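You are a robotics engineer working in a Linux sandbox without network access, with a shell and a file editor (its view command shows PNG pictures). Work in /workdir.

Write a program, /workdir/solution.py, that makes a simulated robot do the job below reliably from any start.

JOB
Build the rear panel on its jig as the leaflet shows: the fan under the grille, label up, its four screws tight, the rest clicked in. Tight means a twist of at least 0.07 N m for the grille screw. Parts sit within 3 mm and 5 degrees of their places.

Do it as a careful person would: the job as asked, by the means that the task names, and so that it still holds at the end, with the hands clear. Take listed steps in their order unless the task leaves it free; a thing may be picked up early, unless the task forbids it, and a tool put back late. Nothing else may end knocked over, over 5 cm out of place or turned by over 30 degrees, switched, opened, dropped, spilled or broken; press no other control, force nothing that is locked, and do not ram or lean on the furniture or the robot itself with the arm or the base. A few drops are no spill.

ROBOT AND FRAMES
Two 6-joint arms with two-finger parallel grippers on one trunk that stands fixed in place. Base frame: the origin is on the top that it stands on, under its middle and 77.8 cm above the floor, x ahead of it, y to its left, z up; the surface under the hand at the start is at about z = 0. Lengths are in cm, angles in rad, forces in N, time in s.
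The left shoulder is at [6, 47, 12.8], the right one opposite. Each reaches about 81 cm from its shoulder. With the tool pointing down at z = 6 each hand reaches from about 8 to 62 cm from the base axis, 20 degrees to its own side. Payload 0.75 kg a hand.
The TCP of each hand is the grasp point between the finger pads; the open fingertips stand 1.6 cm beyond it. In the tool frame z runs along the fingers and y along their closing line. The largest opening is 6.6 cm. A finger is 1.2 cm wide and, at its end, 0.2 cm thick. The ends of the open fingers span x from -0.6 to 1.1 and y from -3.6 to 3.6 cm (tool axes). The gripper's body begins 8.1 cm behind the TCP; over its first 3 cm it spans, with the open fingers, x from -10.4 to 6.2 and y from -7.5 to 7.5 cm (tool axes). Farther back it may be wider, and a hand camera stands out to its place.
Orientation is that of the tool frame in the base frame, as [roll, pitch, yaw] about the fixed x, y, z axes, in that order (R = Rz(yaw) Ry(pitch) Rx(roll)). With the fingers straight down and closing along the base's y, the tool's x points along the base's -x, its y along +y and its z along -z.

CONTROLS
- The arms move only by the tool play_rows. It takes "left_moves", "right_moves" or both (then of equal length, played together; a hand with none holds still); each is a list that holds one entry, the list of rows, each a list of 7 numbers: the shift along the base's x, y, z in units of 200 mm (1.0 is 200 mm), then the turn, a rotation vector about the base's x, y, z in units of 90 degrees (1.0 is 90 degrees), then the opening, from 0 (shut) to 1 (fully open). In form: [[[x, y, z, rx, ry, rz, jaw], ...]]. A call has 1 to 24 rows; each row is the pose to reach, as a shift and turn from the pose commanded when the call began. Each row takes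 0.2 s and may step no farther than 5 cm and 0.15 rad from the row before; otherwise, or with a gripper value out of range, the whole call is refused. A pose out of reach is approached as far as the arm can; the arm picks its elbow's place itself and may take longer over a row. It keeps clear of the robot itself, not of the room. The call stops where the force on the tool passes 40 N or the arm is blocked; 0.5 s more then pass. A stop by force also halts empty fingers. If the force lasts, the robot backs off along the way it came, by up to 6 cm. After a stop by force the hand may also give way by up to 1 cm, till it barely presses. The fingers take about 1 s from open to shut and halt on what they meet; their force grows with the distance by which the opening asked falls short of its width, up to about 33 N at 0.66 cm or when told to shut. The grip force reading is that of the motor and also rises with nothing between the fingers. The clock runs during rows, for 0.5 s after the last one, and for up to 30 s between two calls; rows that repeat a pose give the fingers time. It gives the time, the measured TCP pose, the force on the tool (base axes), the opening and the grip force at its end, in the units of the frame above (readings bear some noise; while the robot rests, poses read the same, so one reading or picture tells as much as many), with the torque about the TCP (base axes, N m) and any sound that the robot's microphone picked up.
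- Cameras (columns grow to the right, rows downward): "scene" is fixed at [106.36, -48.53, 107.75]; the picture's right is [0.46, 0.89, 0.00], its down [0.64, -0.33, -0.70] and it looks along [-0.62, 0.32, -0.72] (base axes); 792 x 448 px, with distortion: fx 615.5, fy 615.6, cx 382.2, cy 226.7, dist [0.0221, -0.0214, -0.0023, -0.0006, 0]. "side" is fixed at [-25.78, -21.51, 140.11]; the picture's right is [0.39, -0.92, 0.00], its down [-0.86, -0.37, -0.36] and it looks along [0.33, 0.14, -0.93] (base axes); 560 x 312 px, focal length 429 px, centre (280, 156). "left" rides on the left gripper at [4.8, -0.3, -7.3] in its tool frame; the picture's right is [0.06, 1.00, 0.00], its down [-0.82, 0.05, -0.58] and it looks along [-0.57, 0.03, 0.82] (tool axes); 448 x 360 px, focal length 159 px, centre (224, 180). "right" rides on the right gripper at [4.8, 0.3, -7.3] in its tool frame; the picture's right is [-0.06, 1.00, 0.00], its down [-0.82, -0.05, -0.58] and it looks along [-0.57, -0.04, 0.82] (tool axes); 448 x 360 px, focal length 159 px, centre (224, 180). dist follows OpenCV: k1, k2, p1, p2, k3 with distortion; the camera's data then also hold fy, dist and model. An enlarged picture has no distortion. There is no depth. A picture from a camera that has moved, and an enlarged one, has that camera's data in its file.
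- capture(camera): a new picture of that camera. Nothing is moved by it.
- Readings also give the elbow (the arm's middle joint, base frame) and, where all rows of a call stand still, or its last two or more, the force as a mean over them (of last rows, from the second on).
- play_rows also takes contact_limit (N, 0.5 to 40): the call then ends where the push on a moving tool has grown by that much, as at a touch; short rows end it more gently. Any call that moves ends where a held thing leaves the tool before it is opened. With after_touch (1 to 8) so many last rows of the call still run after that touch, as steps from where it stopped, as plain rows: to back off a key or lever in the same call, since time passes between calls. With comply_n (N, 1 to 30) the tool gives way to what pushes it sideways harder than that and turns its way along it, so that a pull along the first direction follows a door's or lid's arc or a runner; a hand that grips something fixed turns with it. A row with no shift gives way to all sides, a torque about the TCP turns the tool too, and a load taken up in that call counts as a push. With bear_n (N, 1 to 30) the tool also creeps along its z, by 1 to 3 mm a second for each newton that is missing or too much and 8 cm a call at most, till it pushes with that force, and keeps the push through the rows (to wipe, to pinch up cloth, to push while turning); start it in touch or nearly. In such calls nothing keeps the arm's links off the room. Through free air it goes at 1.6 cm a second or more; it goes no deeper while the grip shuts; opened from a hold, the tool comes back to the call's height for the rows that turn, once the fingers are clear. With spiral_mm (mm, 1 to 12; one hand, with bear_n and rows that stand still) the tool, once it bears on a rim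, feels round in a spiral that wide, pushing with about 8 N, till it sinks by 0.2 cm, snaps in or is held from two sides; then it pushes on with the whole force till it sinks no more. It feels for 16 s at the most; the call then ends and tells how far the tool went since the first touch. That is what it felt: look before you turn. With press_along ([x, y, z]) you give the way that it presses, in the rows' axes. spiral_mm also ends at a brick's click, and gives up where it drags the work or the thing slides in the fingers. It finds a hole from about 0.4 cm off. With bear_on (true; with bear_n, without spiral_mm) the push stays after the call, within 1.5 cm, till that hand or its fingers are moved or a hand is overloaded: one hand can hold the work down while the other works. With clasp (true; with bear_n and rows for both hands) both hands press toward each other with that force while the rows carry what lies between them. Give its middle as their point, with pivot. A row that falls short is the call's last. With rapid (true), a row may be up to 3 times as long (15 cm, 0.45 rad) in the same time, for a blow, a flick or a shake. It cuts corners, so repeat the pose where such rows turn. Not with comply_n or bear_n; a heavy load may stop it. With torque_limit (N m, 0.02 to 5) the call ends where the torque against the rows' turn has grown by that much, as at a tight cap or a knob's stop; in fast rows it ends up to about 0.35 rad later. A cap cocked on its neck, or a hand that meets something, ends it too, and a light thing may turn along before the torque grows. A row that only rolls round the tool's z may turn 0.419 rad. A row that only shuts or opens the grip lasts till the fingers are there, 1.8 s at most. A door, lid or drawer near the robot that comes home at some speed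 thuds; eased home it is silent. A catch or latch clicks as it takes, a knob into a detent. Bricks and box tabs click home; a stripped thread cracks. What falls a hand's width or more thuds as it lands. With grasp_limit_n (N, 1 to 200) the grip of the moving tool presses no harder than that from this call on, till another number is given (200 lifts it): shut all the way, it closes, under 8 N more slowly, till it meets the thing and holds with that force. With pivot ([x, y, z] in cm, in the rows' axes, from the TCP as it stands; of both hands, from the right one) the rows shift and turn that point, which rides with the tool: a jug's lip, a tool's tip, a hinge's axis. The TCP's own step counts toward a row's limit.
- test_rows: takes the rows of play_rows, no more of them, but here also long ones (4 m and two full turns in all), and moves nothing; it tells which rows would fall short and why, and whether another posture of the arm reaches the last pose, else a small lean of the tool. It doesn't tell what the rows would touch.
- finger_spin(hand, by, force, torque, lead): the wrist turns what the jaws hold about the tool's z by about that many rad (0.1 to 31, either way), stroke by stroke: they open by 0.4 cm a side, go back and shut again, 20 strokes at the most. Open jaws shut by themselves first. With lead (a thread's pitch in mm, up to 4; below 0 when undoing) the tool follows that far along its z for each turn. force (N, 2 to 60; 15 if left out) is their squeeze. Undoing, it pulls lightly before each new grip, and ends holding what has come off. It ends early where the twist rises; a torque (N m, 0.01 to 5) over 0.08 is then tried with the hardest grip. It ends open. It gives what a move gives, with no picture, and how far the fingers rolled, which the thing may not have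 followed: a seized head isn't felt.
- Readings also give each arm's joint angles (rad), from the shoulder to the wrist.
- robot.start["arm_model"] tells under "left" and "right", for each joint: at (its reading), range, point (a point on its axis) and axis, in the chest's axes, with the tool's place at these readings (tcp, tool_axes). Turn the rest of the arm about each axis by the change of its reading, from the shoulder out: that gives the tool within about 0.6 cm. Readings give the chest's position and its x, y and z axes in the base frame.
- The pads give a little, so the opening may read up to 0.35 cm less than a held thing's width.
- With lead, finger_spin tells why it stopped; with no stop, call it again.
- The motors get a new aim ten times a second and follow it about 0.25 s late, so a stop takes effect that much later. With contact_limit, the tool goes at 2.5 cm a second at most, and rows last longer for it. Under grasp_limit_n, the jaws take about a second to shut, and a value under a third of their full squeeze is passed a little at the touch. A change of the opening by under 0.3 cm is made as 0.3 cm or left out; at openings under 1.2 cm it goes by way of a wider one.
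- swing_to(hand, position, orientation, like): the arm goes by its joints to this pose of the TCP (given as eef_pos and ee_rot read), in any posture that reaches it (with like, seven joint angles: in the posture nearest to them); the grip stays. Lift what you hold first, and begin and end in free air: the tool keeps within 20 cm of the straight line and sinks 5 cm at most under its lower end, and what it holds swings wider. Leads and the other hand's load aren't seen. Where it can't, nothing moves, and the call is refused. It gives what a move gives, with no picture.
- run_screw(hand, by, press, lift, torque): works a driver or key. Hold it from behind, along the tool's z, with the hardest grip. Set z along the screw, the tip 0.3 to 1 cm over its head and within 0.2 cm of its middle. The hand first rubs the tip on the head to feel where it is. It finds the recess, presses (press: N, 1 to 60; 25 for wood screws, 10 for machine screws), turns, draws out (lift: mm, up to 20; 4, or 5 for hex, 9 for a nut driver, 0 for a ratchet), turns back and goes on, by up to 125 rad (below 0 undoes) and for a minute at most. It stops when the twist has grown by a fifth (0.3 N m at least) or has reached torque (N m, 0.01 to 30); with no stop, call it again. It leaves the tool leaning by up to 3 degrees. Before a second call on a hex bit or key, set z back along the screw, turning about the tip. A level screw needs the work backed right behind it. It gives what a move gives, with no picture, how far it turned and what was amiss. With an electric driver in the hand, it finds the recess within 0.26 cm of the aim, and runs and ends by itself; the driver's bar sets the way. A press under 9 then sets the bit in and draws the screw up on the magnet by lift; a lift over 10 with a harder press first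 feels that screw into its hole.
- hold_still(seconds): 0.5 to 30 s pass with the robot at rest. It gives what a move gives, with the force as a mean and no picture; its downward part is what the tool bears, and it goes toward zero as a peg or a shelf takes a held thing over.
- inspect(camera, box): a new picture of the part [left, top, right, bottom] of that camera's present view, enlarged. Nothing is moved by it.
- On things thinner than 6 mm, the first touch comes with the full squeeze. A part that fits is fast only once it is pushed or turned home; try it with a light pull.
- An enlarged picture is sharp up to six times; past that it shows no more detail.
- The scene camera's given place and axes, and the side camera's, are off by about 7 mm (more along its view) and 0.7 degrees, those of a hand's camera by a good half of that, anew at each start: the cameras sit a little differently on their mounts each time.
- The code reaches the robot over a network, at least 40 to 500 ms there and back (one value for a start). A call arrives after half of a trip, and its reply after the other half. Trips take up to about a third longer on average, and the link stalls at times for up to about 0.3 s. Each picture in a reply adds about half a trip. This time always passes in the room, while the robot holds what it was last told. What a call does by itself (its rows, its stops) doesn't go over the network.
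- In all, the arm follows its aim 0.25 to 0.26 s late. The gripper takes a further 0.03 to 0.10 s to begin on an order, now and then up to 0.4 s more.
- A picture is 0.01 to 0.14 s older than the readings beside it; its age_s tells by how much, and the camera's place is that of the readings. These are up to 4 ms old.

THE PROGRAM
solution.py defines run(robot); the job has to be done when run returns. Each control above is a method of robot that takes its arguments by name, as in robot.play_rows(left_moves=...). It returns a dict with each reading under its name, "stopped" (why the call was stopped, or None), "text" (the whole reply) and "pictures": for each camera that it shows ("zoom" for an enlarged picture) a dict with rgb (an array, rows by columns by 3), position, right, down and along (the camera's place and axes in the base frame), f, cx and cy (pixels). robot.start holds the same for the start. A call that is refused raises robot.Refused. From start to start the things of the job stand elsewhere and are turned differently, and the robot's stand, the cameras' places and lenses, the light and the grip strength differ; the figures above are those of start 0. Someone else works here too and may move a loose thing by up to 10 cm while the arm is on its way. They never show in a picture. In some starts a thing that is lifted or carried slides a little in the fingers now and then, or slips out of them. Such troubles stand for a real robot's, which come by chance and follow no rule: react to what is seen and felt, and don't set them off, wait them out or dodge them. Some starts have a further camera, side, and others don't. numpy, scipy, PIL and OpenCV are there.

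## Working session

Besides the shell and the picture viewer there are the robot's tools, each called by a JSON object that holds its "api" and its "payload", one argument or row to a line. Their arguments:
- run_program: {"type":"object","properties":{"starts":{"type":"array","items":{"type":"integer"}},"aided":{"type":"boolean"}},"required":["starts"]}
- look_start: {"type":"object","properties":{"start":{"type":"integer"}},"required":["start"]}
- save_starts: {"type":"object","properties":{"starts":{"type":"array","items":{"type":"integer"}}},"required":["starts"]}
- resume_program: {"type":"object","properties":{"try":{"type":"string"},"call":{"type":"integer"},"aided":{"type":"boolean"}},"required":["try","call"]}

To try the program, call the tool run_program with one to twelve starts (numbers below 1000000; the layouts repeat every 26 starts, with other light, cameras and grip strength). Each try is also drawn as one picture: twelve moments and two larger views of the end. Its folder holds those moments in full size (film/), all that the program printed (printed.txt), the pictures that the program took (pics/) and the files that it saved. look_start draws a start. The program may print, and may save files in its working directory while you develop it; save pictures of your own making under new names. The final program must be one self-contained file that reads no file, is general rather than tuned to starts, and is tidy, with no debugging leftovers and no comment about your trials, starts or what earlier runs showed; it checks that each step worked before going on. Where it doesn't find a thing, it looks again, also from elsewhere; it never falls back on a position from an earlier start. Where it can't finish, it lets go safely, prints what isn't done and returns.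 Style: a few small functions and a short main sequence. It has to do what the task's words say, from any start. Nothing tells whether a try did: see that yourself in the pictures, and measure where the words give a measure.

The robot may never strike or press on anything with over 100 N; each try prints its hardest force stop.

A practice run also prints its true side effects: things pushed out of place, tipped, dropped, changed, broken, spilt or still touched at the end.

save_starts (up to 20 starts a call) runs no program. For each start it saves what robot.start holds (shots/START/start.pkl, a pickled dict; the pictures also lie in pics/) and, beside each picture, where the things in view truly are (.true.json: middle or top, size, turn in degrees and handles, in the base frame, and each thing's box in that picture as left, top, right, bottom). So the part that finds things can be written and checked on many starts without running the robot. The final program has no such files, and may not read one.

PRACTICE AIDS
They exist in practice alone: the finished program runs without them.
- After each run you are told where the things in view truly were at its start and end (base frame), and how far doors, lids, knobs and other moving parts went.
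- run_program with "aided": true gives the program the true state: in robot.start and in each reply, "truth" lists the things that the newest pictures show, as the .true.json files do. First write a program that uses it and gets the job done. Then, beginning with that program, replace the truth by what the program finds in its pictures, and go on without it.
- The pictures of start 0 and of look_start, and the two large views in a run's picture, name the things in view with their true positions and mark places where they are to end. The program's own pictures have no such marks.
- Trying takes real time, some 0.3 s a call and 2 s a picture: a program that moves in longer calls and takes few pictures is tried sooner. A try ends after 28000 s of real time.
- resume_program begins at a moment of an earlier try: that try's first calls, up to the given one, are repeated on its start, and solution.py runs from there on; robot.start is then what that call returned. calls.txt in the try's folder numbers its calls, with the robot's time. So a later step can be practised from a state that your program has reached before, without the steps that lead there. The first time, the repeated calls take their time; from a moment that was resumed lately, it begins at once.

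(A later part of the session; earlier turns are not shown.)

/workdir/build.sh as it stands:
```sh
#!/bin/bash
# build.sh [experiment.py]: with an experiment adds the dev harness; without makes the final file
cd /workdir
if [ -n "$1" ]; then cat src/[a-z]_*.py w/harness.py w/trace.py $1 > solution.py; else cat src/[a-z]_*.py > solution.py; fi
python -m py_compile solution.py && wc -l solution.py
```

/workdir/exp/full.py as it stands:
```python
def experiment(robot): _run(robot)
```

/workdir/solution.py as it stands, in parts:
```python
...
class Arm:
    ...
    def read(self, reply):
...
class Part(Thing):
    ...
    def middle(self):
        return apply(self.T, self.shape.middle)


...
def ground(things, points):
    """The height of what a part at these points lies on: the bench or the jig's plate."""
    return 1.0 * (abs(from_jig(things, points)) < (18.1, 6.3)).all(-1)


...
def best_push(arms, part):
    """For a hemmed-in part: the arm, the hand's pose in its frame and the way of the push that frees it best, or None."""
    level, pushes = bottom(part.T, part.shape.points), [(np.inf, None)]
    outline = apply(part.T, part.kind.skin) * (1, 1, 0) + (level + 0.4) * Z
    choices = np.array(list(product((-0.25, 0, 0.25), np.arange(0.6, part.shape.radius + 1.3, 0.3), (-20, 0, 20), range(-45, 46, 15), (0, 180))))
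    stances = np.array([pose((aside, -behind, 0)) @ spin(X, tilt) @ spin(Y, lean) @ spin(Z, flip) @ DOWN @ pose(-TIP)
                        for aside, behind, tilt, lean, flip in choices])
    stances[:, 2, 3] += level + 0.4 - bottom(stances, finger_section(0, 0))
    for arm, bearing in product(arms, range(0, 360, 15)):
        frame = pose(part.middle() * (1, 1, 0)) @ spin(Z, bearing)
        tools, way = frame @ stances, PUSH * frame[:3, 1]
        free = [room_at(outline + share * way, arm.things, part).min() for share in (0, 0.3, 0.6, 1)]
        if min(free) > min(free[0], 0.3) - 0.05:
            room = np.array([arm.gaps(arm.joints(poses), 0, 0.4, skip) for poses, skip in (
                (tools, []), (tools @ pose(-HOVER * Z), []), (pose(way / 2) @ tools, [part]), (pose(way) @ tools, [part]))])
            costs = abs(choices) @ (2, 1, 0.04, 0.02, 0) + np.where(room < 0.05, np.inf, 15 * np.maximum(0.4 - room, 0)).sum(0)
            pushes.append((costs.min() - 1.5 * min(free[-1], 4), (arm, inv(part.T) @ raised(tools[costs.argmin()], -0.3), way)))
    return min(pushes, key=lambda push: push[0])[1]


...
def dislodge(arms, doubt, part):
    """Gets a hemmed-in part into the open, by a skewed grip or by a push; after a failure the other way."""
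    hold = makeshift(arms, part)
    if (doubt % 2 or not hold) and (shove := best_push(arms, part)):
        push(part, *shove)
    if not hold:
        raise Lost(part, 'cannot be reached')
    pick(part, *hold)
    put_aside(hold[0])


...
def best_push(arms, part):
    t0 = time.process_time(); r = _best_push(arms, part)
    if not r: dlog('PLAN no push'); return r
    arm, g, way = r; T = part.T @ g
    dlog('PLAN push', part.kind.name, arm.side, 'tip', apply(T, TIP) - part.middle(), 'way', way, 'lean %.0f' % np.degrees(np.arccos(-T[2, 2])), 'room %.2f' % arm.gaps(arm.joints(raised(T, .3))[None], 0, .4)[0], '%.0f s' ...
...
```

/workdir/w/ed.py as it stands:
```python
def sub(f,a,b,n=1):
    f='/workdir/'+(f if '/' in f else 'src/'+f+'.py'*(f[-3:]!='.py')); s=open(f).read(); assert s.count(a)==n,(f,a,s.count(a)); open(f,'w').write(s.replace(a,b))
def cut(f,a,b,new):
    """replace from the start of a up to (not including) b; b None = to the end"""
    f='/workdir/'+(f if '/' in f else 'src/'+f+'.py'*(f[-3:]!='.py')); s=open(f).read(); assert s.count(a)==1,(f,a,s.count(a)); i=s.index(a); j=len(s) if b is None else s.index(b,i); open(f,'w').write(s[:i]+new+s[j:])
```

```bash
cd /workdir; python - <<'E'
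exec(open('/workdir/w/ed.py').read())
sub('j_handle','''    if (doubt % 2 or not hold) and (shove := best_push(arms, part)):
''','''    if (not hold or doubt % 2 and not ground(arms[0].things, part.middle())) and (shove := best_push(arms, part)):
''')
sub('i_plan','''    choices = np.array(list(product((-0.25, 0, 0.25), np.arange(0.6, part.shape.radius + 1.3, 0.3), (-20, 0, 20), range(-45, 46, 15), (0, 180))))
''','''    standoffs = np.arange(0.6, part.shape.radius + 1.3, 0.3)
    choices = np.array(list(product((-0.25, 0, 0.25), standoffs, (-20, 0, 20), range(-45, 46, 15), (0, 180))))
''')
E
./build.sh; cp solution.py w/final_candidate.py; awk 'length>135' solution.py | wc -l; awk '{print length}' solution.py | sort -n | tail -5; python -m pyflakes solution.py 2>&1 | head; ./build.sh exp/full.py; cat w/harness.py | head -120
```

```text
1750 solution.py
2
133
135
135
137
139
python3.13: No module named pyflakes
1971 solution.py


# ================================================================ DEV HARNESS (not in the final file)
import pickle, time, os, traceback
from PIL import Image
np.set_printoptions(precision=2, suppress=True, linewidth=200)
DEV = dict(n=0, calls=0, log=open('dev.txt', 'w'), truth={}, views=[], fits=[], replies=[], t0=time.time())
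def dlog(*a): print('[%d]' % DEV['calls'], *a, file=DEV['log'], flush=True)
def say(*a): print('[%d]' % DEV['calls'], *a); dlog(*a)
def extra(text): return ' | '.join(t for t in text.split('\n') if not t.startswith(('left_', 'right_', 'chest', 'time', 'pictures')) and 'joints allow' not in t and 'stops so far' not in t and 'of its own' not in t and t)
class Spy:
    def __init__(s, robot): s.r = robot; s.start = robot.start; s.Refused = robot.Refused; s.take(robot.start)
    def take(s, r):
        if r.get('truth') is not None: DEV['truth'] = r['truth']; note_truth()
        if 'left_ft_force' in r: DEV['force'] = {k: r[k + '_ft_force'] for k in ('left', 'right')}
    def __getattr__(s, name):
        def call(**k):
            DEV['calls'] += 1
            r = getattr(s.r, name)(**k); s.take(r); DEV['last'] = r
            if name not in ('capture', 'inspect', 'test_rows'):
                DEV['replies'].append(dict({k: v for k, v in r.items() if k not in ('pictures', 'text', 'truth')}, call=DEV['calls']))
                side = k.get('hand') or ('left' if 'left_moves' in k else 'right')
                dlog(name, side, {a: (len(b[0]) if a.endswith('moves') else np.round(b, 2).tolist() if not isinstance(b, str) else b) for a, b in k.items()}, 't', r.get('time'), r[side + '_eef_pos'], 'F', r[side + '_ft_force'], 'w', r[side + '_gripper_width'], r[side + '_grasp_force'], r['stopped'] or '', extra(r['text']))
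            elif name == 'test_rows': dlog(name, extra(r['text']))
            return r
        return call
def draw(view, items, tag, k=1):
    im = cv2.resize((255 * (view.rgb / 255.) ** .75).astype(np.uint8), None, fx=k, fy=k)
    for (sh, T), col in zip(items, [(255, 0, 0), (255, 255, 0), (0, 255, 255)] * 20):
        P, _ = sh.visible_edges(view, T, 3); uv = ((view.project(apply(T, P)) + .5) * k).astype(int); im[uv[:, 1], uv[:, 0]] = col
    im = np.ascontiguousarray(im[::-1, ::-1]); cv2.putText(im, '%d %s' % (DEV['calls'], tag), (2, 12), 0, .45, (255, 255, 0), 1)
    os.makedirs('dbg', exist_ok=True); DEV['n'] += 1
    Image.fromarray(im).save('dbg/%04d_%03d_%s.jpg' % (DEV['calls'], DEV['n'] % 1000, tag.split()[0]), quality=92)
def shape_name(sh): return next((k.lower() for k, v in globals().items() if v is sh and k.isupper()), 'x')
_seek = seek
def seek(view, shape, guess, *a, **k):
    f = _seek(view, shape, guess, *a, **k); d = between(guess, f.T); d[3:] *= 57.3
    dlog('fit', shape_name(shape), 'share %.2f' % f.share, 'moved', d, 'at', f.T[:3, 3])
    if DEV.get('quiet'): return f
    DEV['fits'].append(dict(view=len(DEV['views']) - 1, shape=shape_name(shape), guess=guess, args=a, T=f.T, share=f.share, blockers=[(shape_name(s), T) for s, T in view.blockers]))
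    draw(view, [(shape, f.T)], '%s %.2f' % (shape_name(shape), f.share))
    return f
_look = Arm.look
def _look2(s, *a, **k):
    v = _look(s, *a, **k)
    DEV['views'].append(dict(call=DEV['calls'], side=s.side, rgb=v.rgb, f=v.f, cx=v.centre[0] + .5, cy=v.centre[1] + .5, T=v.T, tool=s.tool(), w=s.opening, q=s.q, pic=camera_pose(list(DEV['last']['pictures'].values())[0]), tag=DEV.get('tag'), truth=DEV['truth']))
    return v
Arm.look = _look2
BY_NAME = {k.name: k for k in KINDS}
SHAPES = {k: v for k, v in globals().items() if isinstance(v, Shape)}
def save(tag, arms, things, **more):
    st = dict(call=DEV['calls'], more=more, arms=[{k: (things.index(v) if k == 'load' and v else v) for k, v in vars(a).items() if k not in ('robot', 'things', 'other')} for a in arms],
              things=[{**vars(t), 'kind': t.kind.name, 'shape': None} if isinstance(t, Part) else {**vars(t), 'shape': next((k for k, v in SHAPES.items() if v is t.shape), t.shape.solids)} for t in things])
    pickle.dump(st, open('ck_%s.pkl' % tag, 'wb')); dlog('checkpoint', tag, DEV['calls'])
def restore(robot, run, tag):
    import glob
    st = pickle.load(open(glob.glob('/workdir/runs/%s/ck_%s.pkl' % (run if 'start' in run else run + '_*', tag))[0], 'rb')); DEV['calls'] = st['call']; things = []; arms = []
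    for d in st['things']:
        t = Part(BY_NAME[d['kind']], None) if 'kind' in d else Thing(SHAPES[d['shape']] if isinstance(d['shape'], str) else Shape(d['shape']), None)
        vars(t).update({k: v for k, v in d.items() if k not in ('kind', 'shape') and not (k == 'cover' and 'kind' in d)}); things.append(t)
    things[:3] = robot_things()
    for d in st['arms']:
        a = Arm.__new__(Arm); a.latched = False; vars(a).update(d, robot=robot, things=things); a.posture = list(robot.start[a.side + '_joint angles']); a.load = None if d['load'] is None else things[d['load']]; arms.append(a)
    arms[0].other, arms[1].other = arms[::-1]
    DEV['more'] = st['more']
    return arms, things, next(t for t in things if t.shape is JIG)
NAMES = {'exhaust fan': 'fan', 'rear panel': 'panel', 'grille screw': 'screw', 'power inlet': 'inlet', 'snap-in rocker': 'rocker', 'grommet': 'grommet', 'port blank': 'port blank', 'slot blank': 'slot blank'}
def true_part(t):
    k = BY_NAME[NAMES[t['name']]]; R = spin(Z, t['yaw'] + 90 * (k is SLOT_BLANKS)) @ spin(X if k is ROCKERS else Y, t['tilt'])
    return Part(k, pose(t['centre']) @ R @ pose(-k.shape.middle))
def truth(name): return [(t['centre'], t['yaw'], t['tilt']) for t in DEV['truth'] if name in t['name'] and 'yaw' in t]
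def snap(arm, tag, point=None, size=8):
    v = arm.look(apply(arm.tool(), TIP) if point is None else point, size); draw(v, [], tag); return v
def deg(d): return np.r_[d[:3], np.degrees(d[3:])]
_run = run
def run(robot):
    try: experiment(Spy(robot))
    except Enough: print('enough')
    except Exception: print(traceback.format_exc()[-700:])
    finally:
        pickle.dump(DEV['views'], open('views.pkl', 'wb')); pickle.dump(DEV['replies'], open('replies.pkl', 'wb')); pickle.dump(DEV['fits'], open('fits.pkl', 'wb')); print('real %.0f s, %d calls' % (time.time() - DEV['t0'], DEV['calls']))
def relocate(part, off=(.68, .15, 0)):
    ts = [true_part(t) for t in DEV['truth'] if NAMES.get(t['name']) == part.kind.name and 'yaw' in t]
    part.T = pose(off) @ min(ts, key=lambda t: norm(t.T[:3, 3] - part.T[:3, 3])).T
def force(arm): return DEV['force'][arm.side]
_follow = Arm.follow
def _follow2(s, path, *a, **k):
    q0 = s.q; r = _follow(s, path, *a, **k); m = lambda v: (np.array(v) * 1000).round().astype(int).tolist()
    dlog('   follow want', m(path[-1] - q0), 'miss', m(path[-1] - s.q), 'aim-q', m(inverse(s.aim, s.sign) - s.q), 'tip miss', (between(s.tool() @ pose(TIP), s.tool(path[-1]) @ pose(TIP))[:3]).round(2))
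    return r
Arm.follow = _follow2
def nearest_twin(part, T): return min(T @ part.kind.twins, key=lambda t: norm(between(t, part.T)[3:]))
def said(r): return extra(r['text'])
def of(things, k): return [t for t in things if getattr(t, 'kind', None) is k]

_identify = identify
def identify(view, patch, free, kinds, things):
    DEV['quiet'] = True; r = _identify(view, patch, free, kinds, things); DEV['quiet'] = False
    dlog('identify', '%.2f' % r[0], r[2] and (r[2].name, apply(r[1], r[2].shape.middle), r[1][:3, 2]), 'area', patch.sum())
    if r[2] or patch.sum() > 400:
        v = View(dict(rgb=view.rgb.copy(), f=view.f, cx=view.centre[0] + .5, cy=view.centre[1] + .5), view.T, view.blockers)
        v.rgb[(cv2.dilate(patch, np.ones((3, 3))) - patch) > 0] = (0, 255, 255)
        draw(v, [(r[2].shape, r[1])] if r[2] else [], 'id %s %.2f' % (r[2] and r[2].name, r[0]))
    return r
def note_truth():
    for t in DEV['truth']:
        if t['name'] in NAMES and 'yaw' in t: DEV.setdefault('all', {})[t['name'], tuple(np.round(t['centre']))] = t
def compare(things):
    ts = [true_part(t) for t in DEV.get('all', {}).values()]; ps = [t for t in things if isinstance(t, Part)]; out = []
    pairs = [(p, min([t for t in ts if t.kind is p.kind] or [p], key=lambda t: norm(t.middle() - p.middle()))) for p in ps]
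    off = np.median([p.middle() - t.middle() for p, t in pairs], 0)
    for p, t in pairs:
        d = norm(p.middle() - t.middle() - off); a = min(np.degrees(norm(between(p.T @ w, t.T)[3:])) for w in p.kind.twins)
        if p.kind is SCREWS: a = min(np.degrees(np.arccos(np.clip(p.T[:3, 2] @ (spin(Z, f) @ t.T)[:3, 2], -1, 1))) for f in (0, 90, 180, 270))
        if p.kind is ROCKERS: a = min(a, np.degrees(norm(between(p.T, t.T @ spin(X, -164))[3:])))
        if d > .35 or a > 12: out.append('%s at %s off %.2f cm %.0f deg' % (p.kind.name, p.middle().round(1), d, a))
    return off, out
```

{"api": "run_program", "payload": {
  "starts": [95,96,97,98,99,100,101,102,103,104,105,106],
  "aided": true
}}

```text
start 95: the program ran to its end; ended at 2850 s after 1483 calls; force stops 0; side effects: none; picture: runs/085_start95/film.png
truly, at the start (base frame, cm): exhaust fan middle [18.0, 26.3, 1.3], turned -118.0 degrees; rear panel middle [34.9, -10.2, 0.8], turned -95.0 degrees; grille screw middle [9.2, -10.6, 0.4], turned 171.0 degrees; grille screw middle [19.4, -17.6, 1.4], turned -39.0 degrees; grille screw middle [3.6, -15.3, 0.4], turned 42.0 degrees; grille screw middle [4.8, -6.8, 0.4], turned 157.0 degrees; power inlet middle [8.8, 16.5, 1.3], turned 178.0 degrees; snap-in rocker middle [1.6, 35.0, 0.8], turned -118.0 degrees; port blank middle [38.9, 14.9, 0.9], turned -102.0 degrees; grommet middle [9.6, -4.2, 0.7], turned 40.0 degrees; grommet middle [8.7, -21.9, 0.7], turned 132.0 degrees; slot blank middle [21.1, 41.4, 0.9], turned -136.0 degrees; slot blank middle [55.1, 19.9, 0.9], turned -129.0 degrees; slot blank middle [23.0, 17.7, 0.9], turned 122.0 degrees; slot blank middle [29.4, 27.9, 0.9], turned 167.0 degrees; rear panel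 leaflet middle [53.6, -8.5, 13.3], turned -89.0 degrees
truly, at the end (base frame, cm): exhaust fan middle [20.8, 1.0, 2.3], turned -90.0 degrees; rear panel middle [20.8, -7.0, 4.3], turned -90.0 degrees; grille screw middle [23.3, -1.5, 3.4], turned 177.0 degrees; grille screw middle [18.3, -1.5, 3.4], turned -97.0 degrees; grille screw middle [18.3, 3.5, 3.4], turned -170.0 degrees; grille screw middle [23.3, 3.5, 3.4], turned 84.0 degrees; power inlet middle [18.8, 7.0, 3.1], turned -90.0 degrees; snap-in rocker middle [22.9, 7.0, 3.4], turned -90.0 degrees; port blank middle [18.7, -9.2, 4.0], turned 90.0 degrees; grommet middle [23.2, -7.0, 3.7], turned 42.0 degrees; grommet middle [23.2, -11.4, 3.7], turned 83.0 degrees; slot blank middle [20.8, -22.0, 4.0], turned -90.0 degrees; slot blank middle [20.8, -19.9, 4.0], turned -90.0 degrees; slot blank middle [20.8, -15.9, 4.0], turned -90.0 degrees; slot blank middle [20.8, -17.9, 4.0], turned -90.0 degrees; electric cross screwdriver middle [29.4, -42.3, 15.9], turned -90.0 degrees
truly, parts that move: exhaust fan rotor turns from 0 (shut) to 360 (open) degrees: 0 at the start, -26.7 to 0 on the way, -26.5 at the end
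[154] clear the jig: the screw is not where it was
[199] fit fan 1: the fan is not where it was
[1483] The rear panel is built.
[1483] real 1527 s, 1483 calls

start 96: the program ran to its end; ended at 2307 s after 1372 calls; force stops 0; side effects: none; picture: runs/085_start96/film.png
truly, at the start (base frame, cm): exhaust fan middle [32.3, 30.6, 1.3], turned -44.0 degrees; rear panel middle [42.1, 2.2, 0.8], turned -88.0 degrees; grille screw middle [18.2, -12.8, 0.4], turned -109.0 degrees; grille screw middle [33.6, -4.4, 0.4], turned -152.0 degrees; power inlet middle [13.8, 0.5, 1.3], turned 115.0 degrees; snap-in rocker middle [15.2, 22.8, 0.8], turned -31.0 degrees; port blank middle [33.7, 41.3, 0.9], turned -147.0 degrees; grommet middle [26.4, -34.2, 0.7], turned 27.0 degrees; grommet middle [12.7, -31.1, 0.7], turned 142.0 degrees; slot blank middle [29.7, 23.4, 0.9], turned 91.0 degrees; slot blank middle [55.4, 27.5, 0.9], turned -116.0 degrees; slot blank middle [9.1, 10.1, 0.9], turned 131.0 degrees; slot blank middle [45.1, 33.3, 0.9], turned -133.0 degrees; cross screwdriver middle [34.5, -28.6, 10.1], turned -90.0 degrees; electric cross screwdriver middle [34.4, -37.3, 15.9], turned -90.0 degrees; way bar (green end pushed in: it drives in; red: o middle [33.9, -37.3, 10.8], slid to 0.5 (shut -0.5, open 0.5)
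truly, at the end (base frame, cm): exhaust fan middle [25.8, 6.0, 2.3], turned -90.0 degrees; rear panel middle [25.8, -2.0, 4.3], turned -90.0 degrees; power inlet middle [23.8, 12.0, 3.1], turned -90.0 degrees; snap-in rocker middle [27.9, 12.0, 3.4], turned -89.0 degrees; port blank middle [23.7, -4.2, 4.0], turned -90.0 degrees; grommet middle [28.2, -2.0, 3.7], turned 31.0 degrees; grommet middle [28.2, -6.4, 3.7], turned 114.0 degrees; slot blank middle [25.8, -12.9, 4.0], turned -90.0 degrees; slot blank middle [25.8, -15.0, 4.0], turned 90.0 degrees; slot blank middle [25.8, -10.9, 4.0], turned 90.0 degrees; slot blank middle [25.8, -17.0, 4.0], turned 90.0 degrees; electric cross screwdriver middle [34.4, -37.3, 15.9], turned -90.0 degrees; way bar (green end pushed in: it drives in; red: o middle [33.9, -37.3, 10.8], slid to 0.5 (shut -0.5, open 0.5); cross screwdriver middle [34.5, -28.6, 10.1], turned -90.0 degrees; electric cross screwdriver shaft middle [34.5, -37.3, 5.5], turned to 0.0 degrees (shut 0.0, open 360.0)
truly, parts that move: way bar (green end pushed in: it drives in; red: o slides from -5 (shut) to 5 (open) mm: 5 at the start, 5 to 5 on the way, 5 at the end; exhaust fan rotor turns from 0 (shut) to 360 (open) degrees: 0 at the start, -1.5 to 0.4 on the way, -1.2 at the end; electric cross screwdriver shaft turns from 0 (shut) to 360 (open) degrees: 0 at the start, 0 to 0 on the way, 0 at the end
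[1372] The rear panel is built.
[1372] real 1277 s, 1372 calls

start 97: the program ran to its end; ended at 2421 s after 1397 calls; force stops 0; side effects: none; picture: runs/085_start97/film.png
truly, at the start (base frame, cm): exhaust fan middle [56.2, 26.4, 1.3], turned -104.0 degrees; rear panel middle [40.2, 5.0, 0.8], turned -94.0 degrees; grille screw middle [18.3, 11.1, 0.4], turned -114.0 degrees; grille screw middle [28.5, 1.0, 1.4], turned -117.0 degrees; grille screw middle [31.8, -9.1, 1.4], turned 141.0 degrees; grille screw middle [23.5, -3.2, 1.4], turned -37.0 degrees; power inlet middle [20.9, 33.3, 1.3], turned -33.0 degrees; snap-in rocker middle [13.9, 30.6, 0.8], turned 54.0 degrees; port blank middle [21.6, 43.4, 0.9], turned 91.0 degrees; grommet middle [14.9, -6.9, 0.7], turned 106.0 degrees; grommet middle [26.0, -18.5, 0.7], turned 84.0 degrees; slot blank middle [48.1, 33.3, 0.9], turned -79.0 degrees; slot blank middle [5.5, 12.4, 0.9], turned -6.0 degrees; slot blank middle [3.7, 31.8, 0.9], turned 29.0 degrees; slot blank middle [35.6, 43.6, 0.9], turned 146.0 degrees; electric cross screwdriver middle [34.4, -32.3, 15.9], turned -90.0 degrees
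truly, at the end (base frame, cm): exhaust fan middle [25.8, 11.0, 2.3], turned -90.0 degrees; rear panel middle [25.8, 3.0, 4.3], turned -90.0 degrees; grille screw middle [23.3, 8.5, 3.4], turned -122.0 degrees; power inlet middle [23.8, 17.0, 3.1], turned -90.0 degrees; snap-in rocker middle [27.9, 17.0, 3.4], turned -90.0 degrees; port blank middle [23.7, 0.8, 4.0], turned 90.0 degrees; grommet middle [28.2, 3.0, 3.7], turned 159.0 degrees; grommet middle [28.2, -1.4, 3.7], turned -66.0 degrees; slot blank middle [25.8, -10.0, 4.0], turned 90.0 degrees; slot blank middle [25.8, -5.9, 4.0], turned 90.0 degrees; slot blank middle [25.8, -7.9, 4.0], turned -90.0 degrees; slot blank middle [25.8, -12.0, 4.0], turned 90.0 degrees; electric cross screwdriver middle [34.4, -32.3, 15.9], turned -90.0 degrees; way bar (green end pushed in: it drives in; red: o middle [33.9, -32.3, 10.8], slid to 0.5 (shut -0.5, open 0.5); electric cross screwdriver shaft middle [34.5, -32.3, 5.5], turned to 0.0 degrees (shut 0.0, open 360.0); cross screwdriver middle [34.5, -23.6, 10.1], turned -90.0 degrees
truly, parts that move: exhaust fan rotor turns from 0 (shut) to 360 (open) degrees: 0 at the start, -2 to 0.1 on the way, -1.6 at the end; way bar (green end pushed in: it drives in; red: o slides from -5 (shut) to 5 (open) mm: 5 at the start, 5 to 5 on the way, 5 at the end; electric cross screwdriver shaft turns from 0 (shut) to 360 (open) degrees: 0 at the start, 0 to 0 on the way, 0 at the end
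[1397] The rear panel is built.
[1397] real 1255 s, 1397 calls

start 98: the program ran to its end; ended at 2498 s after 1507 calls; force stops 0; side effects: none; picture: runs/085_start98/film.png
truly, at the start (base frame, cm): exhaust fan middle [6.6, 13.7, 1.3], turned 81.0 degrees; rear panel middle [40.9, -3.4, 0.8], turned 95.0 degrees; grille screw middle [12.6, -33.4, 0.4], turned -117.0 degrees; grille screw middle [25.1, -26.5, 0.4], turned -130.0 degrees; power inlet middle [48.2, 31.5, 1.3], turned -106.0 degrees; snap-in rocker middle [23.7, 32.7, 0.8], turned -87.0 degrees; port blank middle [41.7, 25.1, 0.9], turned -78.0 degrees; grommet middle [5.0, -24.6, 0.7], turned -65.0 degrees; grommet middle [13.9, -3.9, 0.7], turned 107.0 degrees; slot blank middle [31.2, 24.7, 0.9], turned 97.0 degrees; slot blank middle [22.9, 23.6, 0.9], turned 20.0 degrees; slot blank middle [30.9, 33.6, 0.9], turned -15.0 degrees; slot blank middle [37.9, 44.7, 0.9], turned -133.0 degrees; cross screwdriver middle [34.5, -28.6, 10.1], turned -90.0 degrees; electric cross screwdriver middle [34.4, -37.3, 15.9], turned -90.0 degrees; way bar (green end pushed in: it drives in; red: o middle [33.9, -37.3, 10.8], slid to 0.5 (shut -0.5, open 0.5)
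truly, at the end (base frame, cm): exhaust fan middle [25.8, 6.0, 2.3], turned -90.0 degrees; rear panel middle [25.8, -2.0, 4.3], turned -90.0 degrees; power inlet middle [23.8, 12.0, 3.1], turned -90.0 degrees; snap-in rocker middle [27.9, 12.0, 3.4], turned -90.0 degrees; port blank middle [23.7, -4.2, 4.0], turned -90.0 degrees; grommet middle [28.2, -6.4, 3.7], turned -138.0 degrees; grommet middle [28.2, -2.0, 3.7], turned 60.0 degrees; slot blank middle [25.8, -12.9, 4.0], turned -90.0 degrees; slot blank middle [25.8, -10.9, 4.0], turned -90.0 degrees; slot blank middle [25.8, -14.9, 4.0], turned -90.0 degrees; slot blank middle [25.8, -17.0, 4.0], turned 90.0 degrees; electric cross screwdriver middle [34.4, -37.3, 15.9], turned -90.0 degrees; way bar (green end pushed in: it drives in; red: o middle [33.9, -37.3, 10.8], slid to 0.5 (shut -0.5, open 0.5); cross screwdriver middle [34.5, -28.6, 10.1], turned -90.0 degrees
truly, parts that move: way bar (green end pushed in: it drives in; red: o slides from -5 (shut) to 5 (open) mm: 5 at the start, 5 to 5 on the way, 5 at the end; exhaust fan rotor turns from 0 (shut) to 360 (open) degrees: 0 at the start, -2.1 to 0 on the way, -1.8 at the end; electric cross screwdriver shaft turns from 0 (shut) to 360 (open) degrees: 0 at the start, 0 to 0 on the way, 0 at the end
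[213] fit screw 1: the screw is not where it was
[1060] fit port blank 1: the left hand does not get to its place
[1507] The rear panel is built.
[1507] real 1344 s, 1507 calls

start 99: the program ran to its end; ended at 3128 s after 1587 calls; force stops 0; side effects: none; picture: runs/085_start99/film.png
truly, at the start (base frame, cm): exhaust fan middle [5.0, 20.2, 1.3], turned 155.0 degrees; rear panel middle [39.0, -4.6, 0.8], turned -90.0 degrees; grille screw middle [24.8, -41.9, 0.4], turned -67.0 degrees; grille screw middle [27.1, 6.4, 1.4], turned -65.0 degrees; grille screw middle [26.4, -38.8, 0.4], turned -129.0 degrees; power inlet middle [14.2, 15.7, 1.3], turned 157.0 degrees; snap-in rocker middle [37.4, 20.3, 0.8], turned 156.0 degrees; port blank middle [34.5, 40.2, 0.9], turned 164.0 degrees; grommet middle [6.1, -25.0, 0.7], turned 126.0 degrees; grommet middle [15.3, -14.6, 0.7], turned -28.0 degrees; slot blank middle [13.1, 5.0, 0.9], turned -51.0 degrees; slot blank middle [59.6, 26.3, 0.9], turned -99.0 degrees; slot blank middle [22.4, 27.2, 0.9], turned -97.0 degrees; slot blank middle [49.2, 21.0, 0.9], turned 92.0 degrees; cross screwdriver middle [34.5, -28.6, 10.1], turned -90.0 degrees; electric cross screwdriver middle [34.4, -37.3, 15.9], turned -90.0 degrees
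truly, at the end (base frame, cm): exhaust fan middle [25.8, 6.0, 2.3], turned -90.0 degrees; rear panel middle [25.8, -2.0, 4.3], turned -90.0 degrees; power inlet middle [23.8, 12.0, 3.1], turned -89.0 degrees; port blank middle [23.7, -4.2, 4.0], turned 90.0 degrees; grommet middle [28.2, -6.4, 3.7], turned 84.0 degrees; grommet middle [28.2, -2.0, 3.7], turned -74.0 degrees; slot blank middle [25.8, -10.9, 4.0], turned -90.0 degrees; slot blank middle [25.8, -17.0, 4.0], turned 90.0 degrees; slot blank middle [25.8, -12.9, 4.0], turned 90.0 degrees; slot blank middle [25.8, -15.0, 4.0], turned -91.0 degrees; electric cross screwdriver middle [34.4, -37.3, 15.9], turned -90.0 degrees; way bar (green end pushed in: it drives in; red: o middle [33.9, -37.3, 10.8], slid to 0.5 (shut -0.5, open 0.5); cross screwdriver middle [34.5, -28.6, 10.1], turned -90.0 degrees
truly, parts that move: way bar (green end pushed in: it drives in; red: o slides from -5 (shut) to 5 (open) mm: 5 at the start, 5 to 5 on the way, 5 at the end; exhaust fan rotor turns from 0 (shut) to 360 (open) degrees: 0 at the start, -1.2 to 0.7 on the way, -0.9 at the end; electric cross screwdriver shaft turns from 0 (shut) to 360 (open) degrees: 0 at the start, 0 to 0 on the way, 0 at the end
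[1540] fit slot blank 4: the slot blank does not go in
[1587] The rear panel is built.
[1587] real 1613 s, 1587 calls

start 100: the program ran to its end; ended at 2576 s after 1483 calls; force stops 0; side effects: none; picture: runs/085_start100/film.png
truly, at the start (base frame, cm): exhaust fan middle [1.8, 13.5, 1.3], turned -61.0 degrees; rear panel middle [42.3, 0.4, 0.8], turned -91.0 degrees; grille screw middle [27.7, -14.0, 1.4], turned -113.0 degrees; grille screw middle [-1.2, -13.3, 0.4], turned -143.0 degrees; grille screw middle [20.8, 3.3, 1.4], turned -83.0 degrees; power inlet middle [32.0, 25.0, 1.3], turned 46.0 degrees; snap-in rocker middle [12.1, 2.2, 0.8], turned -33.0 degrees; port blank middle [15.8, 21.9, 0.9], turned -112.0 degrees; grommet middle [44.6, -20.3, 0.7], turned -84.0 degrees; grommet middle [22.0, -40.5, 0.7], turned 10.0 degrees; slot blank middle [36.9, 25.8, 0.9], turned -178.0 degrees; slot blank middle [49.0, 23.2, 0.9], turned 71.0 degrees; slot blank middle [38.7, 33.0, 0.9], turned -81.0 degrees; slot blank middle [18.4, 37.3, 0.9], turned -85.0 degrees; cross screwdriver middle [34.5, -28.6, 10.1], turned -90.0 degrees; electric cross screwdriver middle [34.4, -37.3, 15.9], turned -90.0 degrees
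truly, at the end (base frame, cm): exhaust fan middle [25.8, 6.0, 2.3], turned -90.0 degrees; rear panel middle [25.8, -2.0, 4.3], turned -90.0 degrees; grille screw middle [23.3, 3.5, 3.4], turned -172.0 degrees; grille screw middle [28.3, 3.5, 3.4], turned 125.0 degrees; grille screw middle [23.3, 8.5, 3.4], turned -150.0 degrees; power inlet middle [23.8, 12.0, 3.1], turned -90.0 degrees; snap-in rocker middle [27.9, 12.0, 3.4], turned -90.0 degrees; port blank middle [23.7, -4.2, 4.0], turned -90.0 degrees; grommet middle [28.2, -2.0, 3.7], turned -85.0 degrees; grommet middle [28.2, -6.4, 3.7], turned 84.0 degrees; slot blank middle [25.8, -10.9, 4.0], turned 90.0 degrees; slot blank middle [25.8, -12.9, 4.0], turned 90.0 degrees; slot blank middle [25.8, -15.0, 4.0], turned 90.0 degrees; slot blank middle [25.8, -17.0, 4.0], turned 90.0 degrees; electric cross screwdriver middle [34.4, -37.3, 15.9], turned -90.0 degrees; way bar (green end pushed in: it drives in; red: o middle [33.9, -37.3, 10.8], slid to 0.5 (shut -0.5, open 0.5)
truly, parts that move: way bar (green end pushed in: it drives in; red: o slides from -5 (shut) to 5 (open) mm: 5 at the start, 5 to 5 on the way, 5 at the end; exhaust fan rotor turns from 0 (shut) to 360 (open) degrees: 0 at the start, -1.1 to 0.2 on the way, -0.8 at the end; electric cross screwdriver shaft turns from 0 (shut) to 360 (open) degrees: 0 at the start, 0 to 0 on the way, 0 at the end
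[251] fit screw 1: the screw is not where it was
[942] fit rocker 1: the rocker is not where it was
[1483] The rear panel is built.
[1483] real 1325 s, 1483 calls

start 101: the program ran to its end; ended at 2392 s after 1387 calls; force stops 0; side effects: none; picture: runs/085_start101/film.png
truly, at the start (base frame, cm): exhaust fan middle [37.7, 26.1, 1.3], turned -156.0 degrees; rear panel middle [41.6, -0.2, 0.8], turned -95.0 degrees; grille screw middle [40.5, -21.6, 0.4], turned -56.0 degrees; grille screw middle [6.1, -11.3, 0.4], turned 6.0 degrees; grille screw middle [16.9, -35.1, 0.4], turned 99.0 degrees; power inlet middle [7.2, 10.2, 1.3], turned -160.0 degrees; snap-in rocker middle [1.5, 35.5, 0.8], turned 5.0 degrees; port blank middle [49.8, 31.8, 0.9], turned 161.0 degrees; grommet middle [6.3, -4.3, 0.7], turned 175.0 degrees; grommet middle [9.6, -25.1, 0.7], turned 179.0 degrees; slot blank middle [40.7, 42.6, 0.9], turned -85.0 degrees; slot blank middle [22.7, 45.4, 0.9], turned -76.0 degrees; slot blank middle [2.2, 25.2, 0.9], turned -66.0 degrees; slot blank middle [15.4, 24.6, 0.9], turned 47.0 degrees; electric cross screwdriver middle [34.4, -37.3, 15.9], turned -90.0 degrees; way bar (green end pushed in: it drives in; red: o middle [33.9, -37.3, 10.8], slid to 0.5 (shut -0.5, open 0.5)
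truly, at the end (base frame, cm): exhaust fan middle [25.8, 6.0, 2.3], turned -90.0 degrees; rear panel middle [25.8, -2.0, 4.3], turned -90.0 degrees; power inlet middle [23.8, 12.0, 3.1], turned -90.0 degrees; snap-in rocker middle [27.9, 12.0, 3.4], turned -90.0 degrees; port blank middle [23.7, -4.2, 4.0], turned 90.0 degrees; grommet middle [28.2, -2.0, 3.7], turned -32.0 degrees; grommet middle [28.2, -6.4, 3.7], turned 115.0 degrees; slot blank middle [25.8, -15.0, 4.0], turned 90.0 degrees; slot blank middle [25.8, -17.0, 4.0], turned 90.0 degrees; slot blank middle [25.8, -13.0, 4.0], turned -90.0 degrees; slot blank middle [25.8, -10.9, 4.0], turned -90.0 degrees; electric cross screwdriver middle [34.4, -37.3, 15.9], turned -90.0 degrees; way bar (green end pushed in: it drives in; red: o middle [33.9, -37.3, 10.8], slid to 0.5 (shut -0.5, open 0.5); cross screwdriver middle [34.5, -28.6, 10.1], turned -90.0 degrees
truly, parts that move: way bar (green end pushed in: it drives in; red: o slides from -5 (shut) to 5 (open) mm: 5 at the start, 5 to 5 on the way, 5 at the end; exhaust fan rotor turns from 0 (shut) to 360 (open) degrees: 0 at the start, -1.7 to 0 on the way, -1 at the end
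[1387] The rear panel is built.
[1387] real 1300 s, 1387 calls

start 102: the program ran to its end; ended at 1639 s after 738 calls; force stops 0; side effects: none; picture: runs/085_start102/film.png
truly, at the start (base frame, cm): exhaust fan middle [7.6, -16.0, 1.3], turned -73.0 degrees; rear panel middle [35.9, -5.0, 0.8], turned -85.0 degrees; power inlet middle [14.5, 16.6, 1.3], turned -177.0 degrees; snap-in rocker middle [1.9, 31.7, 0.8], turned -62.0 degrees; port blank middle [45.2, 20.6, 0.9], turned 124.0 degrees; grommet middle [21.5, -39.7, 0.7], turned -54.0 degrees; grommet middle [-2.0, -26.9, 0.7], turned -57.0 degrees; slot blank middle [35.4, 42.7, 0.9], turned -77.0 degrees; slot blank middle [19.1, 25.4, 0.9], turned -155.0 degrees; slot blank middle [17.9, 39.5, 0.9], turned 165.0 degrees; slot blank middle [35.2, 28.0, 0.9], turned 83.0 degrees; cross screwdriver middle [29.5, -33.6, 10.1], turned -90.0 degrees; electric cross screwdriver middle [29.4, -42.3, 15.9], turned -90.0 degrees; way bar (green end pushed in: it drives in; red: o middle [28.9, -42.3, 10.8], slid to 0.5 (shut -0.5, open 0.5); rear panel leaflet middle [57.0, -11.4, 13.3], turned -93.0 degrees; exhaust fan rotor middle [7.6, -16.0, 1.2], turned to 0.0 degrees (shut 0.0, open 360.0)
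truly, at the end (base frame, cm): exhaust fan middle [20.8, 1.0, 2.3], turned -90.0 degrees; rear panel middle [20.8, -7.0, 4.3], turned -90.0 degrees; grille screw middle [23.3, 3.5, 3.8], turned -133.0 degrees; grille screw middle [23.3, -1.5, 3.8], turned 175.0 degrees; grille screw middle [18.3, -1.5, 3.8], turned -66.0 degrees; power inlet middle [14.5, 16.6, 1.3], turned -177.0 degrees; snap-in rocker middle [1.9, 31.7, 0.8], turned -62.0 degrees; port blank middle [45.2, 20.6, 0.9], turned 124.0 degrees; grommet middle [21.5, -39.7, 0.7], turned -54.0 degrees; grommet middle [-2.0, -26.9, 0.7], turned -57.0 degrees; slot blank middle [35.4, 42.7, 0.9], turned -77.0 degrees; slot blank middle [19.1, 25.4, 0.9], turned -155.0 degrees; slot blank middle [17.9, 39.5, 0.9], turned 165.0 degrees; slot blank middle [35.2, 28.0, 0.9], turned 83.0 degrees; exhaust fan rotor middle [20.8, 1.0, 2.2], turned to -0.1 degrees (shut 0.0, open 360.0); electric cross screwdriver middle [29.4, -42.3, 15.9], turned -90.0 degrees
truly, parts that move: way bar (green end pushed in: it drives in; red: o slides from -5 (shut) to 5 (open) mm: 5 at the start, 5 to 5 on the way, 5 at the end; exhaust fan rotor turns from 0 (shut) to 360 (open) degrees: 0 at the start, -0.1 to 0.1 on the way, -0.1 at the end; electric cross screwdriver shaft turns from 0 (shut) to 360 (open) degrees: 0 at the start, 0 to 0 on the way, 0 at the end
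[611] tighten screw 1: the fingers miss the screw
[629] tighten screw 1: the fingers miss the screw
[631] tighten screw 1: the screw is not where it was
[651] clear the jig: the screw is not where it was
[668] clear the jig: the screw is not where it was
[689] clear the jig: the screw is not where it was
[717] clear the jig: the screw is not where it was
[738] clear the jig: the screw is not where it was
[738] enough
[738] real 980 s, 738 calls

start 103: the program ran to its end; ended at 2220 s after 1313 calls; force stops 1, the hardest at 40 N; side effects: none; picture: runs/085_start103/film.png
truly, at the start (base frame, cm): exhaust fan middle [5.5, 15.8, 1.3], turned 112.0 degrees; rear panel middle [36.5, 2.1, 0.8], turned -94.0 degrees; grille screw middle [18.9, 1.2, 1.4], turned -75.0 degrees; grille screw middle [9.0, -27.6, 0.4], turned -168.0 degrees; grille screw middle [8.6, 0.1, 0.4], turned -29.0 degrees; grille screw middle [8.8, -21.3, 0.4], turned 39.0 degrees; power inlet middle [23.4, 33.7, 1.3], turned 138.0 degrees; snap-in rocker middle [19.6, 27.8, 0.8], turned 132.0 degrees; port blank middle [32.8, 31.4, 0.9], turned 96.0 degrees; grommet middle [14.4, -34.2, 0.7], turned 122.0 degrees; grommet middle [9.8, 8.0, 0.7], turned -145.0 degrees; slot blank middle [3.6, 31.8, 0.9], turned -80.0 degrees; slot blank middle [43.7, 35.4, 0.9], turned -95.0 degrees; slot blank middle [43.1, 44.7, 0.9], turned -176.0 degrees; slot blank middle [22.8, 40.8, 0.9], turned -147.0 degrees; cross screwdriver middle [29.5, -23.6, 10.1], turned -90.0 degrees
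truly, at the end (base frame, cm): exhaust fan middle [20.8, 11.0, 2.3], turned -90.0 degrees; rear panel middle [20.8, 3.0, 4.3], turned -90.0 degrees; grille screw middle [18.3, 13.5, 3.4], turned 118.0 degrees; power inlet middle [18.8, 17.0, 3.1], turned -90.0 degrees; snap-in rocker middle [22.9, 17.0, 3.4], turned -90.0 degrees; port blank middle [18.7, 0.8, 4.0], turned 90.0 degrees; grommet middle [23.2, -1.4, 3.7], turned 88.0 degrees; grommet middle [23.2, 3.0, 3.7], turned -86.0 degrees; slot blank middle [20.8, -5.9, 4.0], turned 90.0 degrees; slot blank middle [20.8, -9.9, 4.0], turned 90.0 degrees; slot blank middle [20.8, -12.0, 4.0], turned -90.0 degrees; slot blank middle [20.8, -7.9, 4.0], turned -90.0 degrees; electric cross screwdriver middle [29.4, -32.3, 15.9], turned -90.0 degrees; way bar (green end pushed in: it drives in; red: o middle [28.9, -32.3, 10.8], slid to 0.5 (shut -0.5, open 0.5); cross screwdriver middle [29.5, -23.6, 10.1], turned -90.0 degrees; divider middle [19.0, -81.5, 4.4], turned -90.0 degrees
truly, parts that move: exhaust fan rotor turns from 0 (shut) to 360 (open) degrees: 0 at the start, -0.1 to 1.9 on the way, 1.5 at the end; way bar (green end pushed in: it drives in; red: o slides from -5 (shut) to 5 (open) mm: 5 at the start, 5 to 5 on the way, 5 at the end; electric cross screwdriver shaft turns from 0 (shut) to 360 (open) degrees: 0 at the start, 0 to 0 on the way, 0 at the end
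[949] fit rocker 1: the rocker is not where it was
[1313] The rear panel is built.
[1313] real 1218 s, 1313 calls

start 104: the program ran to its end; ended at 2677 s after 1353 calls; force stops 0; side effects: none; picture: runs/085_start104/film.png
truly, at the start (base frame, cm): exhaust fan middle [15.1, -4.4, 1.3], turned -85.0 degrees; rear panel middle [40.4, 1.8, 0.8], turned -90.0 degrees; grille screw middle [32.8, -8.6, 0.7], turned 41.0 degrees; grille screw middle [26.7, -5.8, 1.4], turned -34.0 degrees; grille screw middle [36.3, -18.9, 0.4], turned 0.0 degrees; power inlet middle [33.5, 45.3, 1.3], turned 176.0 degrees; snap-in rocker middle [25.5, 34.8, 0.8], turned -49.0 degrees; port blank middle [33.0, 25.5, 0.9], turned -155.0 degrees; grommet middle [22.8, -46.9, 0.7], turned 113.0 degrees; grommet middle [14.6, -30.0, 0.7], turned 161.0 degrees; slot blank middle [49.0, 23.5, 0.9], turned -67.0 degrees; slot blank middle [40.6, 37.5, 0.9], turned 177.0 degrees; slot blank middle [21.9, 27.4, 0.9], turned -115.0 degrees; slot blank middle [17.5, 15.4, 0.9], turned -177.0 degrees; cross screwdriver middle [34.5, -28.6, 10.1], turned -90.0 degrees; exhaust fan rotor middle [15.1, -4.4, 1.2], turned to 0.0 degrees (shut 0.0, open 360.0)
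truly, at the end (base frame, cm): exhaust fan middle [25.8, 6.0, 2.3], turned -90.0 degrees; rear panel middle [25.8, -2.0, 4.3], turned -90.0 degrees; power inlet middle [23.8, 12.0, 3.1], turned -90.0 degrees; snap-in rocker middle [27.9, 12.0, 3.4], turned -91.0 degrees; port blank middle [23.7, -4.2, 4.0], turned 90.0 degrees; grommet middle [28.2, -6.4, 3.7], turned 163.0 degrees; grommet middle [28.2, -2.0, 3.7], turned 108.0 degrees; slot blank middle [25.8, -15.0, 4.0], turned 90.0 degrees; slot blank middle [25.8, -17.0, 4.0], turned 90.0 degrees; slot blank middle [25.8, -13.0, 4.0], turned 90.0 degrees; slot blank middle [25.8, -10.9, 4.0], turned -90.0 degrees; electric cross screwdriver middle [34.4, -37.3, 15.9], turned -90.0 degrees; way bar (green end pushed in: it drives in; red: o middle [33.9, -37.3, 10.8], slid to 0.5 (shut -0.5, open 0.5); cross screwdriver middle [34.5, -28.6, 10.1], turned -90.0 degrees; electric cross screwdriver shaft middle [34.5, -37.3, 5.5], turned to 0.0 degrees (shut 0.0, open 360.0)
truly, parts that move: exhaust fan rotor turns from 0 (shut) to 360 (open) degrees: 0 at the start, -1.3 to 0.3 on the way, -1.3 at the end; way bar (green end pushed in: it drives in; red: o slides from -5 (shut) to 5 (open) mm: 5 at the start, 5 to 5 on the way, 5 at the end; electric cross screwdriver shaft turns from 0 (shut) to 360 (open) degrees: 0 at the start, 0 to 0 on the way, 0 at the end
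[152] clear the jig: the screw is not where it was
[292] fit screw 1: the screw is not where it was
[1353] The rear panel is built.
[1353] real 1416 s, 1353 calls

start 105: the program ran to its end; ended at 2363 s after 1246 calls; force stops 0; side effects: none; picture: runs/085_start105/film.png
truly, at the start (base frame, cm): exhaust fan middle [8.3, 15.4, 1.3], turned -27.0 degrees; rear panel middle [42.3, 10.1, 0.8], turned -86.0 degrees; grille screw middle [4.7, -21.3, 0.4], turned -16.0 degrees; power inlet middle [29.9, 48.1, 1.3], turned -120.0 degrees; snap-in rocker middle [6.3, 32.8, 0.8], turned 10.0 degrees; port blank middle [45.8, 38.3, 0.9], turned -70.0 degrees; grommet middle [12.2, -15.3, 0.7], turned 167.0 degrees; grommet middle [25.5, -29.4, 0.7], turned 157.0 degrees; slot blank middle [37.4, 34.0, 0.9], turned -176.0 degrees; slot blank middle [21.8, 52.3, 0.9], turned 44.0 degrees; slot blank middle [43.6, 56.5, 0.9], turned 78.0 degrees; slot blank middle [17.7, 31.5, 0.9], turned 57.0 degrees; electric cross screwdriver middle [34.4, -27.3, 15.9], turned -90.0 degrees; way bar (green end pushed in: it drives in; red: o middle [33.9, -27.3, 10.8], slid to 0.5 (shut -0.5, open 0.5); electric cross screwdriver shaft middle [34.5, -27.3, 5.5], turned to 0.0 degrees (shut 0.0, open 360.0); cross screwdriver middle [34.5, -18.6, 10.1], turned -90.0 degrees
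truly, at the end (base frame, cm): exhaust fan middle [25.8, 16.0, 2.3], turned -90.0 degrees; rear panel middle [25.8, 8.0, 4.3], turned -90.0 degrees; grille screw middle [23.3, 13.5, 3.4], turned 171.0 degrees; power inlet middle [23.8, 22.0, 3.1], turned -90.0 degrees; snap-in rocker middle [27.9, 22.0, 3.4], turned -90.0 degrees; port blank middle [23.7, 5.8, 4.0], turned -90.0 degrees; grommet middle [28.2, 8.0, 3.7], turned -52.0 degrees; grommet middle [28.2, 3.6, 3.7], turned -23.0 degrees; slot blank middle [25.8, -3.0, 4.0], turned -90.0 degrees; slot blank middle [25.8, -5.0, 4.0], turned -90.0 degrees; slot blank middle [25.8, -7.0, 4.0], turned 90.0 degrees; slot blank middle [25.8, -0.9, 4.0], turned 90.0 degrees; electric cross screwdriver middle [34.4, -27.3, 15.9], turned -90.0 degrees; way bar (green end pushed in: it drives in; red: o middle [33.9, -27.3, 10.8], slid to 0.5 (shut -0.5, open 0.5); cross screwdriver middle [34.5, -18.6, 10.1], turned -90.0 degrees; divider middle [24.0, -76.5, 4.4], turned -90.0 degrees
truly, parts that move: way bar (green end pushed in: it drives in; red: o slides from -5 (shut) to 5 (open) mm: 5 at the start, 5 to 5 on the way, 5 at the end; electric cross screwdriver shaft turns from 0 (shut) to 360 (open) degrees: 0 at the start, 0 to 0 on the way, 0 at the end; exhaust fan rotor turns from 0 (shut) to 360 (open) degrees: 0 at the start, -4.2 to 0.2 on the way, -3.6 at the end
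[194] fit panel 1: the panel is not where it was
[1246] The rear panel is built.
[1246] real 1267 s, 1246 calls

start 106: the program ran to its end; ended at 2303 s after 1369 calls; force stops 0; side effects: none; picture: runs/085_start106/film.png
truly, at the start (base frame, cm): exhaust fan middle [10.2, -1.2, 1.3], turned -179.0 degrees; rear panel middle [41.4, -1.6, 0.8], turned -87.0 degrees; grille screw middle [28.4, -8.6, 1.4], turned 108.0 degrees; grille screw middle [16.2, -6.5, 0.4], turned 153.0 degrees; grille screw middle [26.9, -4.4, 1.4], turned -161.0 degrees; power inlet middle [10.0, 11.9, 1.3], turned 58.0 degrees; snap-in rocker middle [24.8, 33.8, 0.8], turned 32.0 degrees; port blank middle [53.3, 27.6, 0.9], turned 126.0 degrees; grommet middle [15.5, -12.5, 0.7], turned -99.0 degrees; grommet middle [13.9, -29.7, 0.7], turned 71.0 degrees; slot blank middle [31.3, 27.4, 0.9], turned -28.0 degrees; slot blank middle [39.0, 25.4, 0.9], turned -149.0 degrees; slot blank middle [14.8, 18.6, 0.9], turned 4.0 degrees; slot blank middle [20.5, 26.6, 0.9], turned 14.0 degrees; cross screwdriver middle [34.5, -28.6, 10.1], turned -90.0 degrees; exhaust fan rotor middle [10.2, -1.2, 1.2], turned to 0.0 degrees (shut 0.0, open 360.0)
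truly, at the end (base frame, cm): exhaust fan middle [25.8, 6.0, 2.3], turned -90.0 degrees; rear panel middle [25.8, -2.0, 4.3], turned -90.0 degrees; grille screw middle [23.3, 8.5, 3.4], turned 118.0 degrees; power inlet middle [23.8, 12.0, 3.1], turned -90.0 degrees; snap-in rocker middle [27.9, 12.0, 3.4], turned -90.0 degrees; port blank middle [23.7, -4.2, 4.0], turned 90.0 degrees; grommet middle [28.2, -2.0, 3.7], turned -176.0 degrees; grommet middle [28.2, -6.4, 3.7], turned 27.0 degrees; slot blank middle [25.8, -17.0, 4.0], turned -90.0 degrees; slot blank middle [25.8, -15.0, 4.0], turned 90.0 degrees; slot blank middle [25.8, -10.9, 4.0], turned -90.0 degrees; slot blank middle [25.8, -13.0, 4.0], turned -90.0 degrees; electric cross screwdriver middle [34.4, -37.3, 15.9], turned -90.0 degrees; way bar (green end pushed in: it drives in; red: o middle [33.9, -37.3, 10.8], slid to 0.5 (shut -0.5, open 0.5); cross screwdriver middle [34.5, -28.6, 10.1], turned -90.0 degrees; electric cross screwdriver shaft middle [34.5, -37.3, 5.5], turned to 0.0 degrees (shut 0.0, open 360.0)
truly, parts that move: exhaust fan rotor turns from 0 (shut) to 360 (open) degrees: 0 at the start, -0.6 to 0.6 on the way, 0.2 at the end; way bar (green end pushed in: it drives in; red: o slides from -5 (shut) to 5 (open) mm: 5 at the start, 5 to 5 on the way, 5 at the end; electric cross screwdriver shaft turns from 0 (shut) to 360 (open) degrees: 0 at the start, 0 to 0 on the way, 0 at the end
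[147] clear the jig: the screw is not where it was
[1369] The rear panel is built.
[1369] real 1284 s, 1369 calls
```

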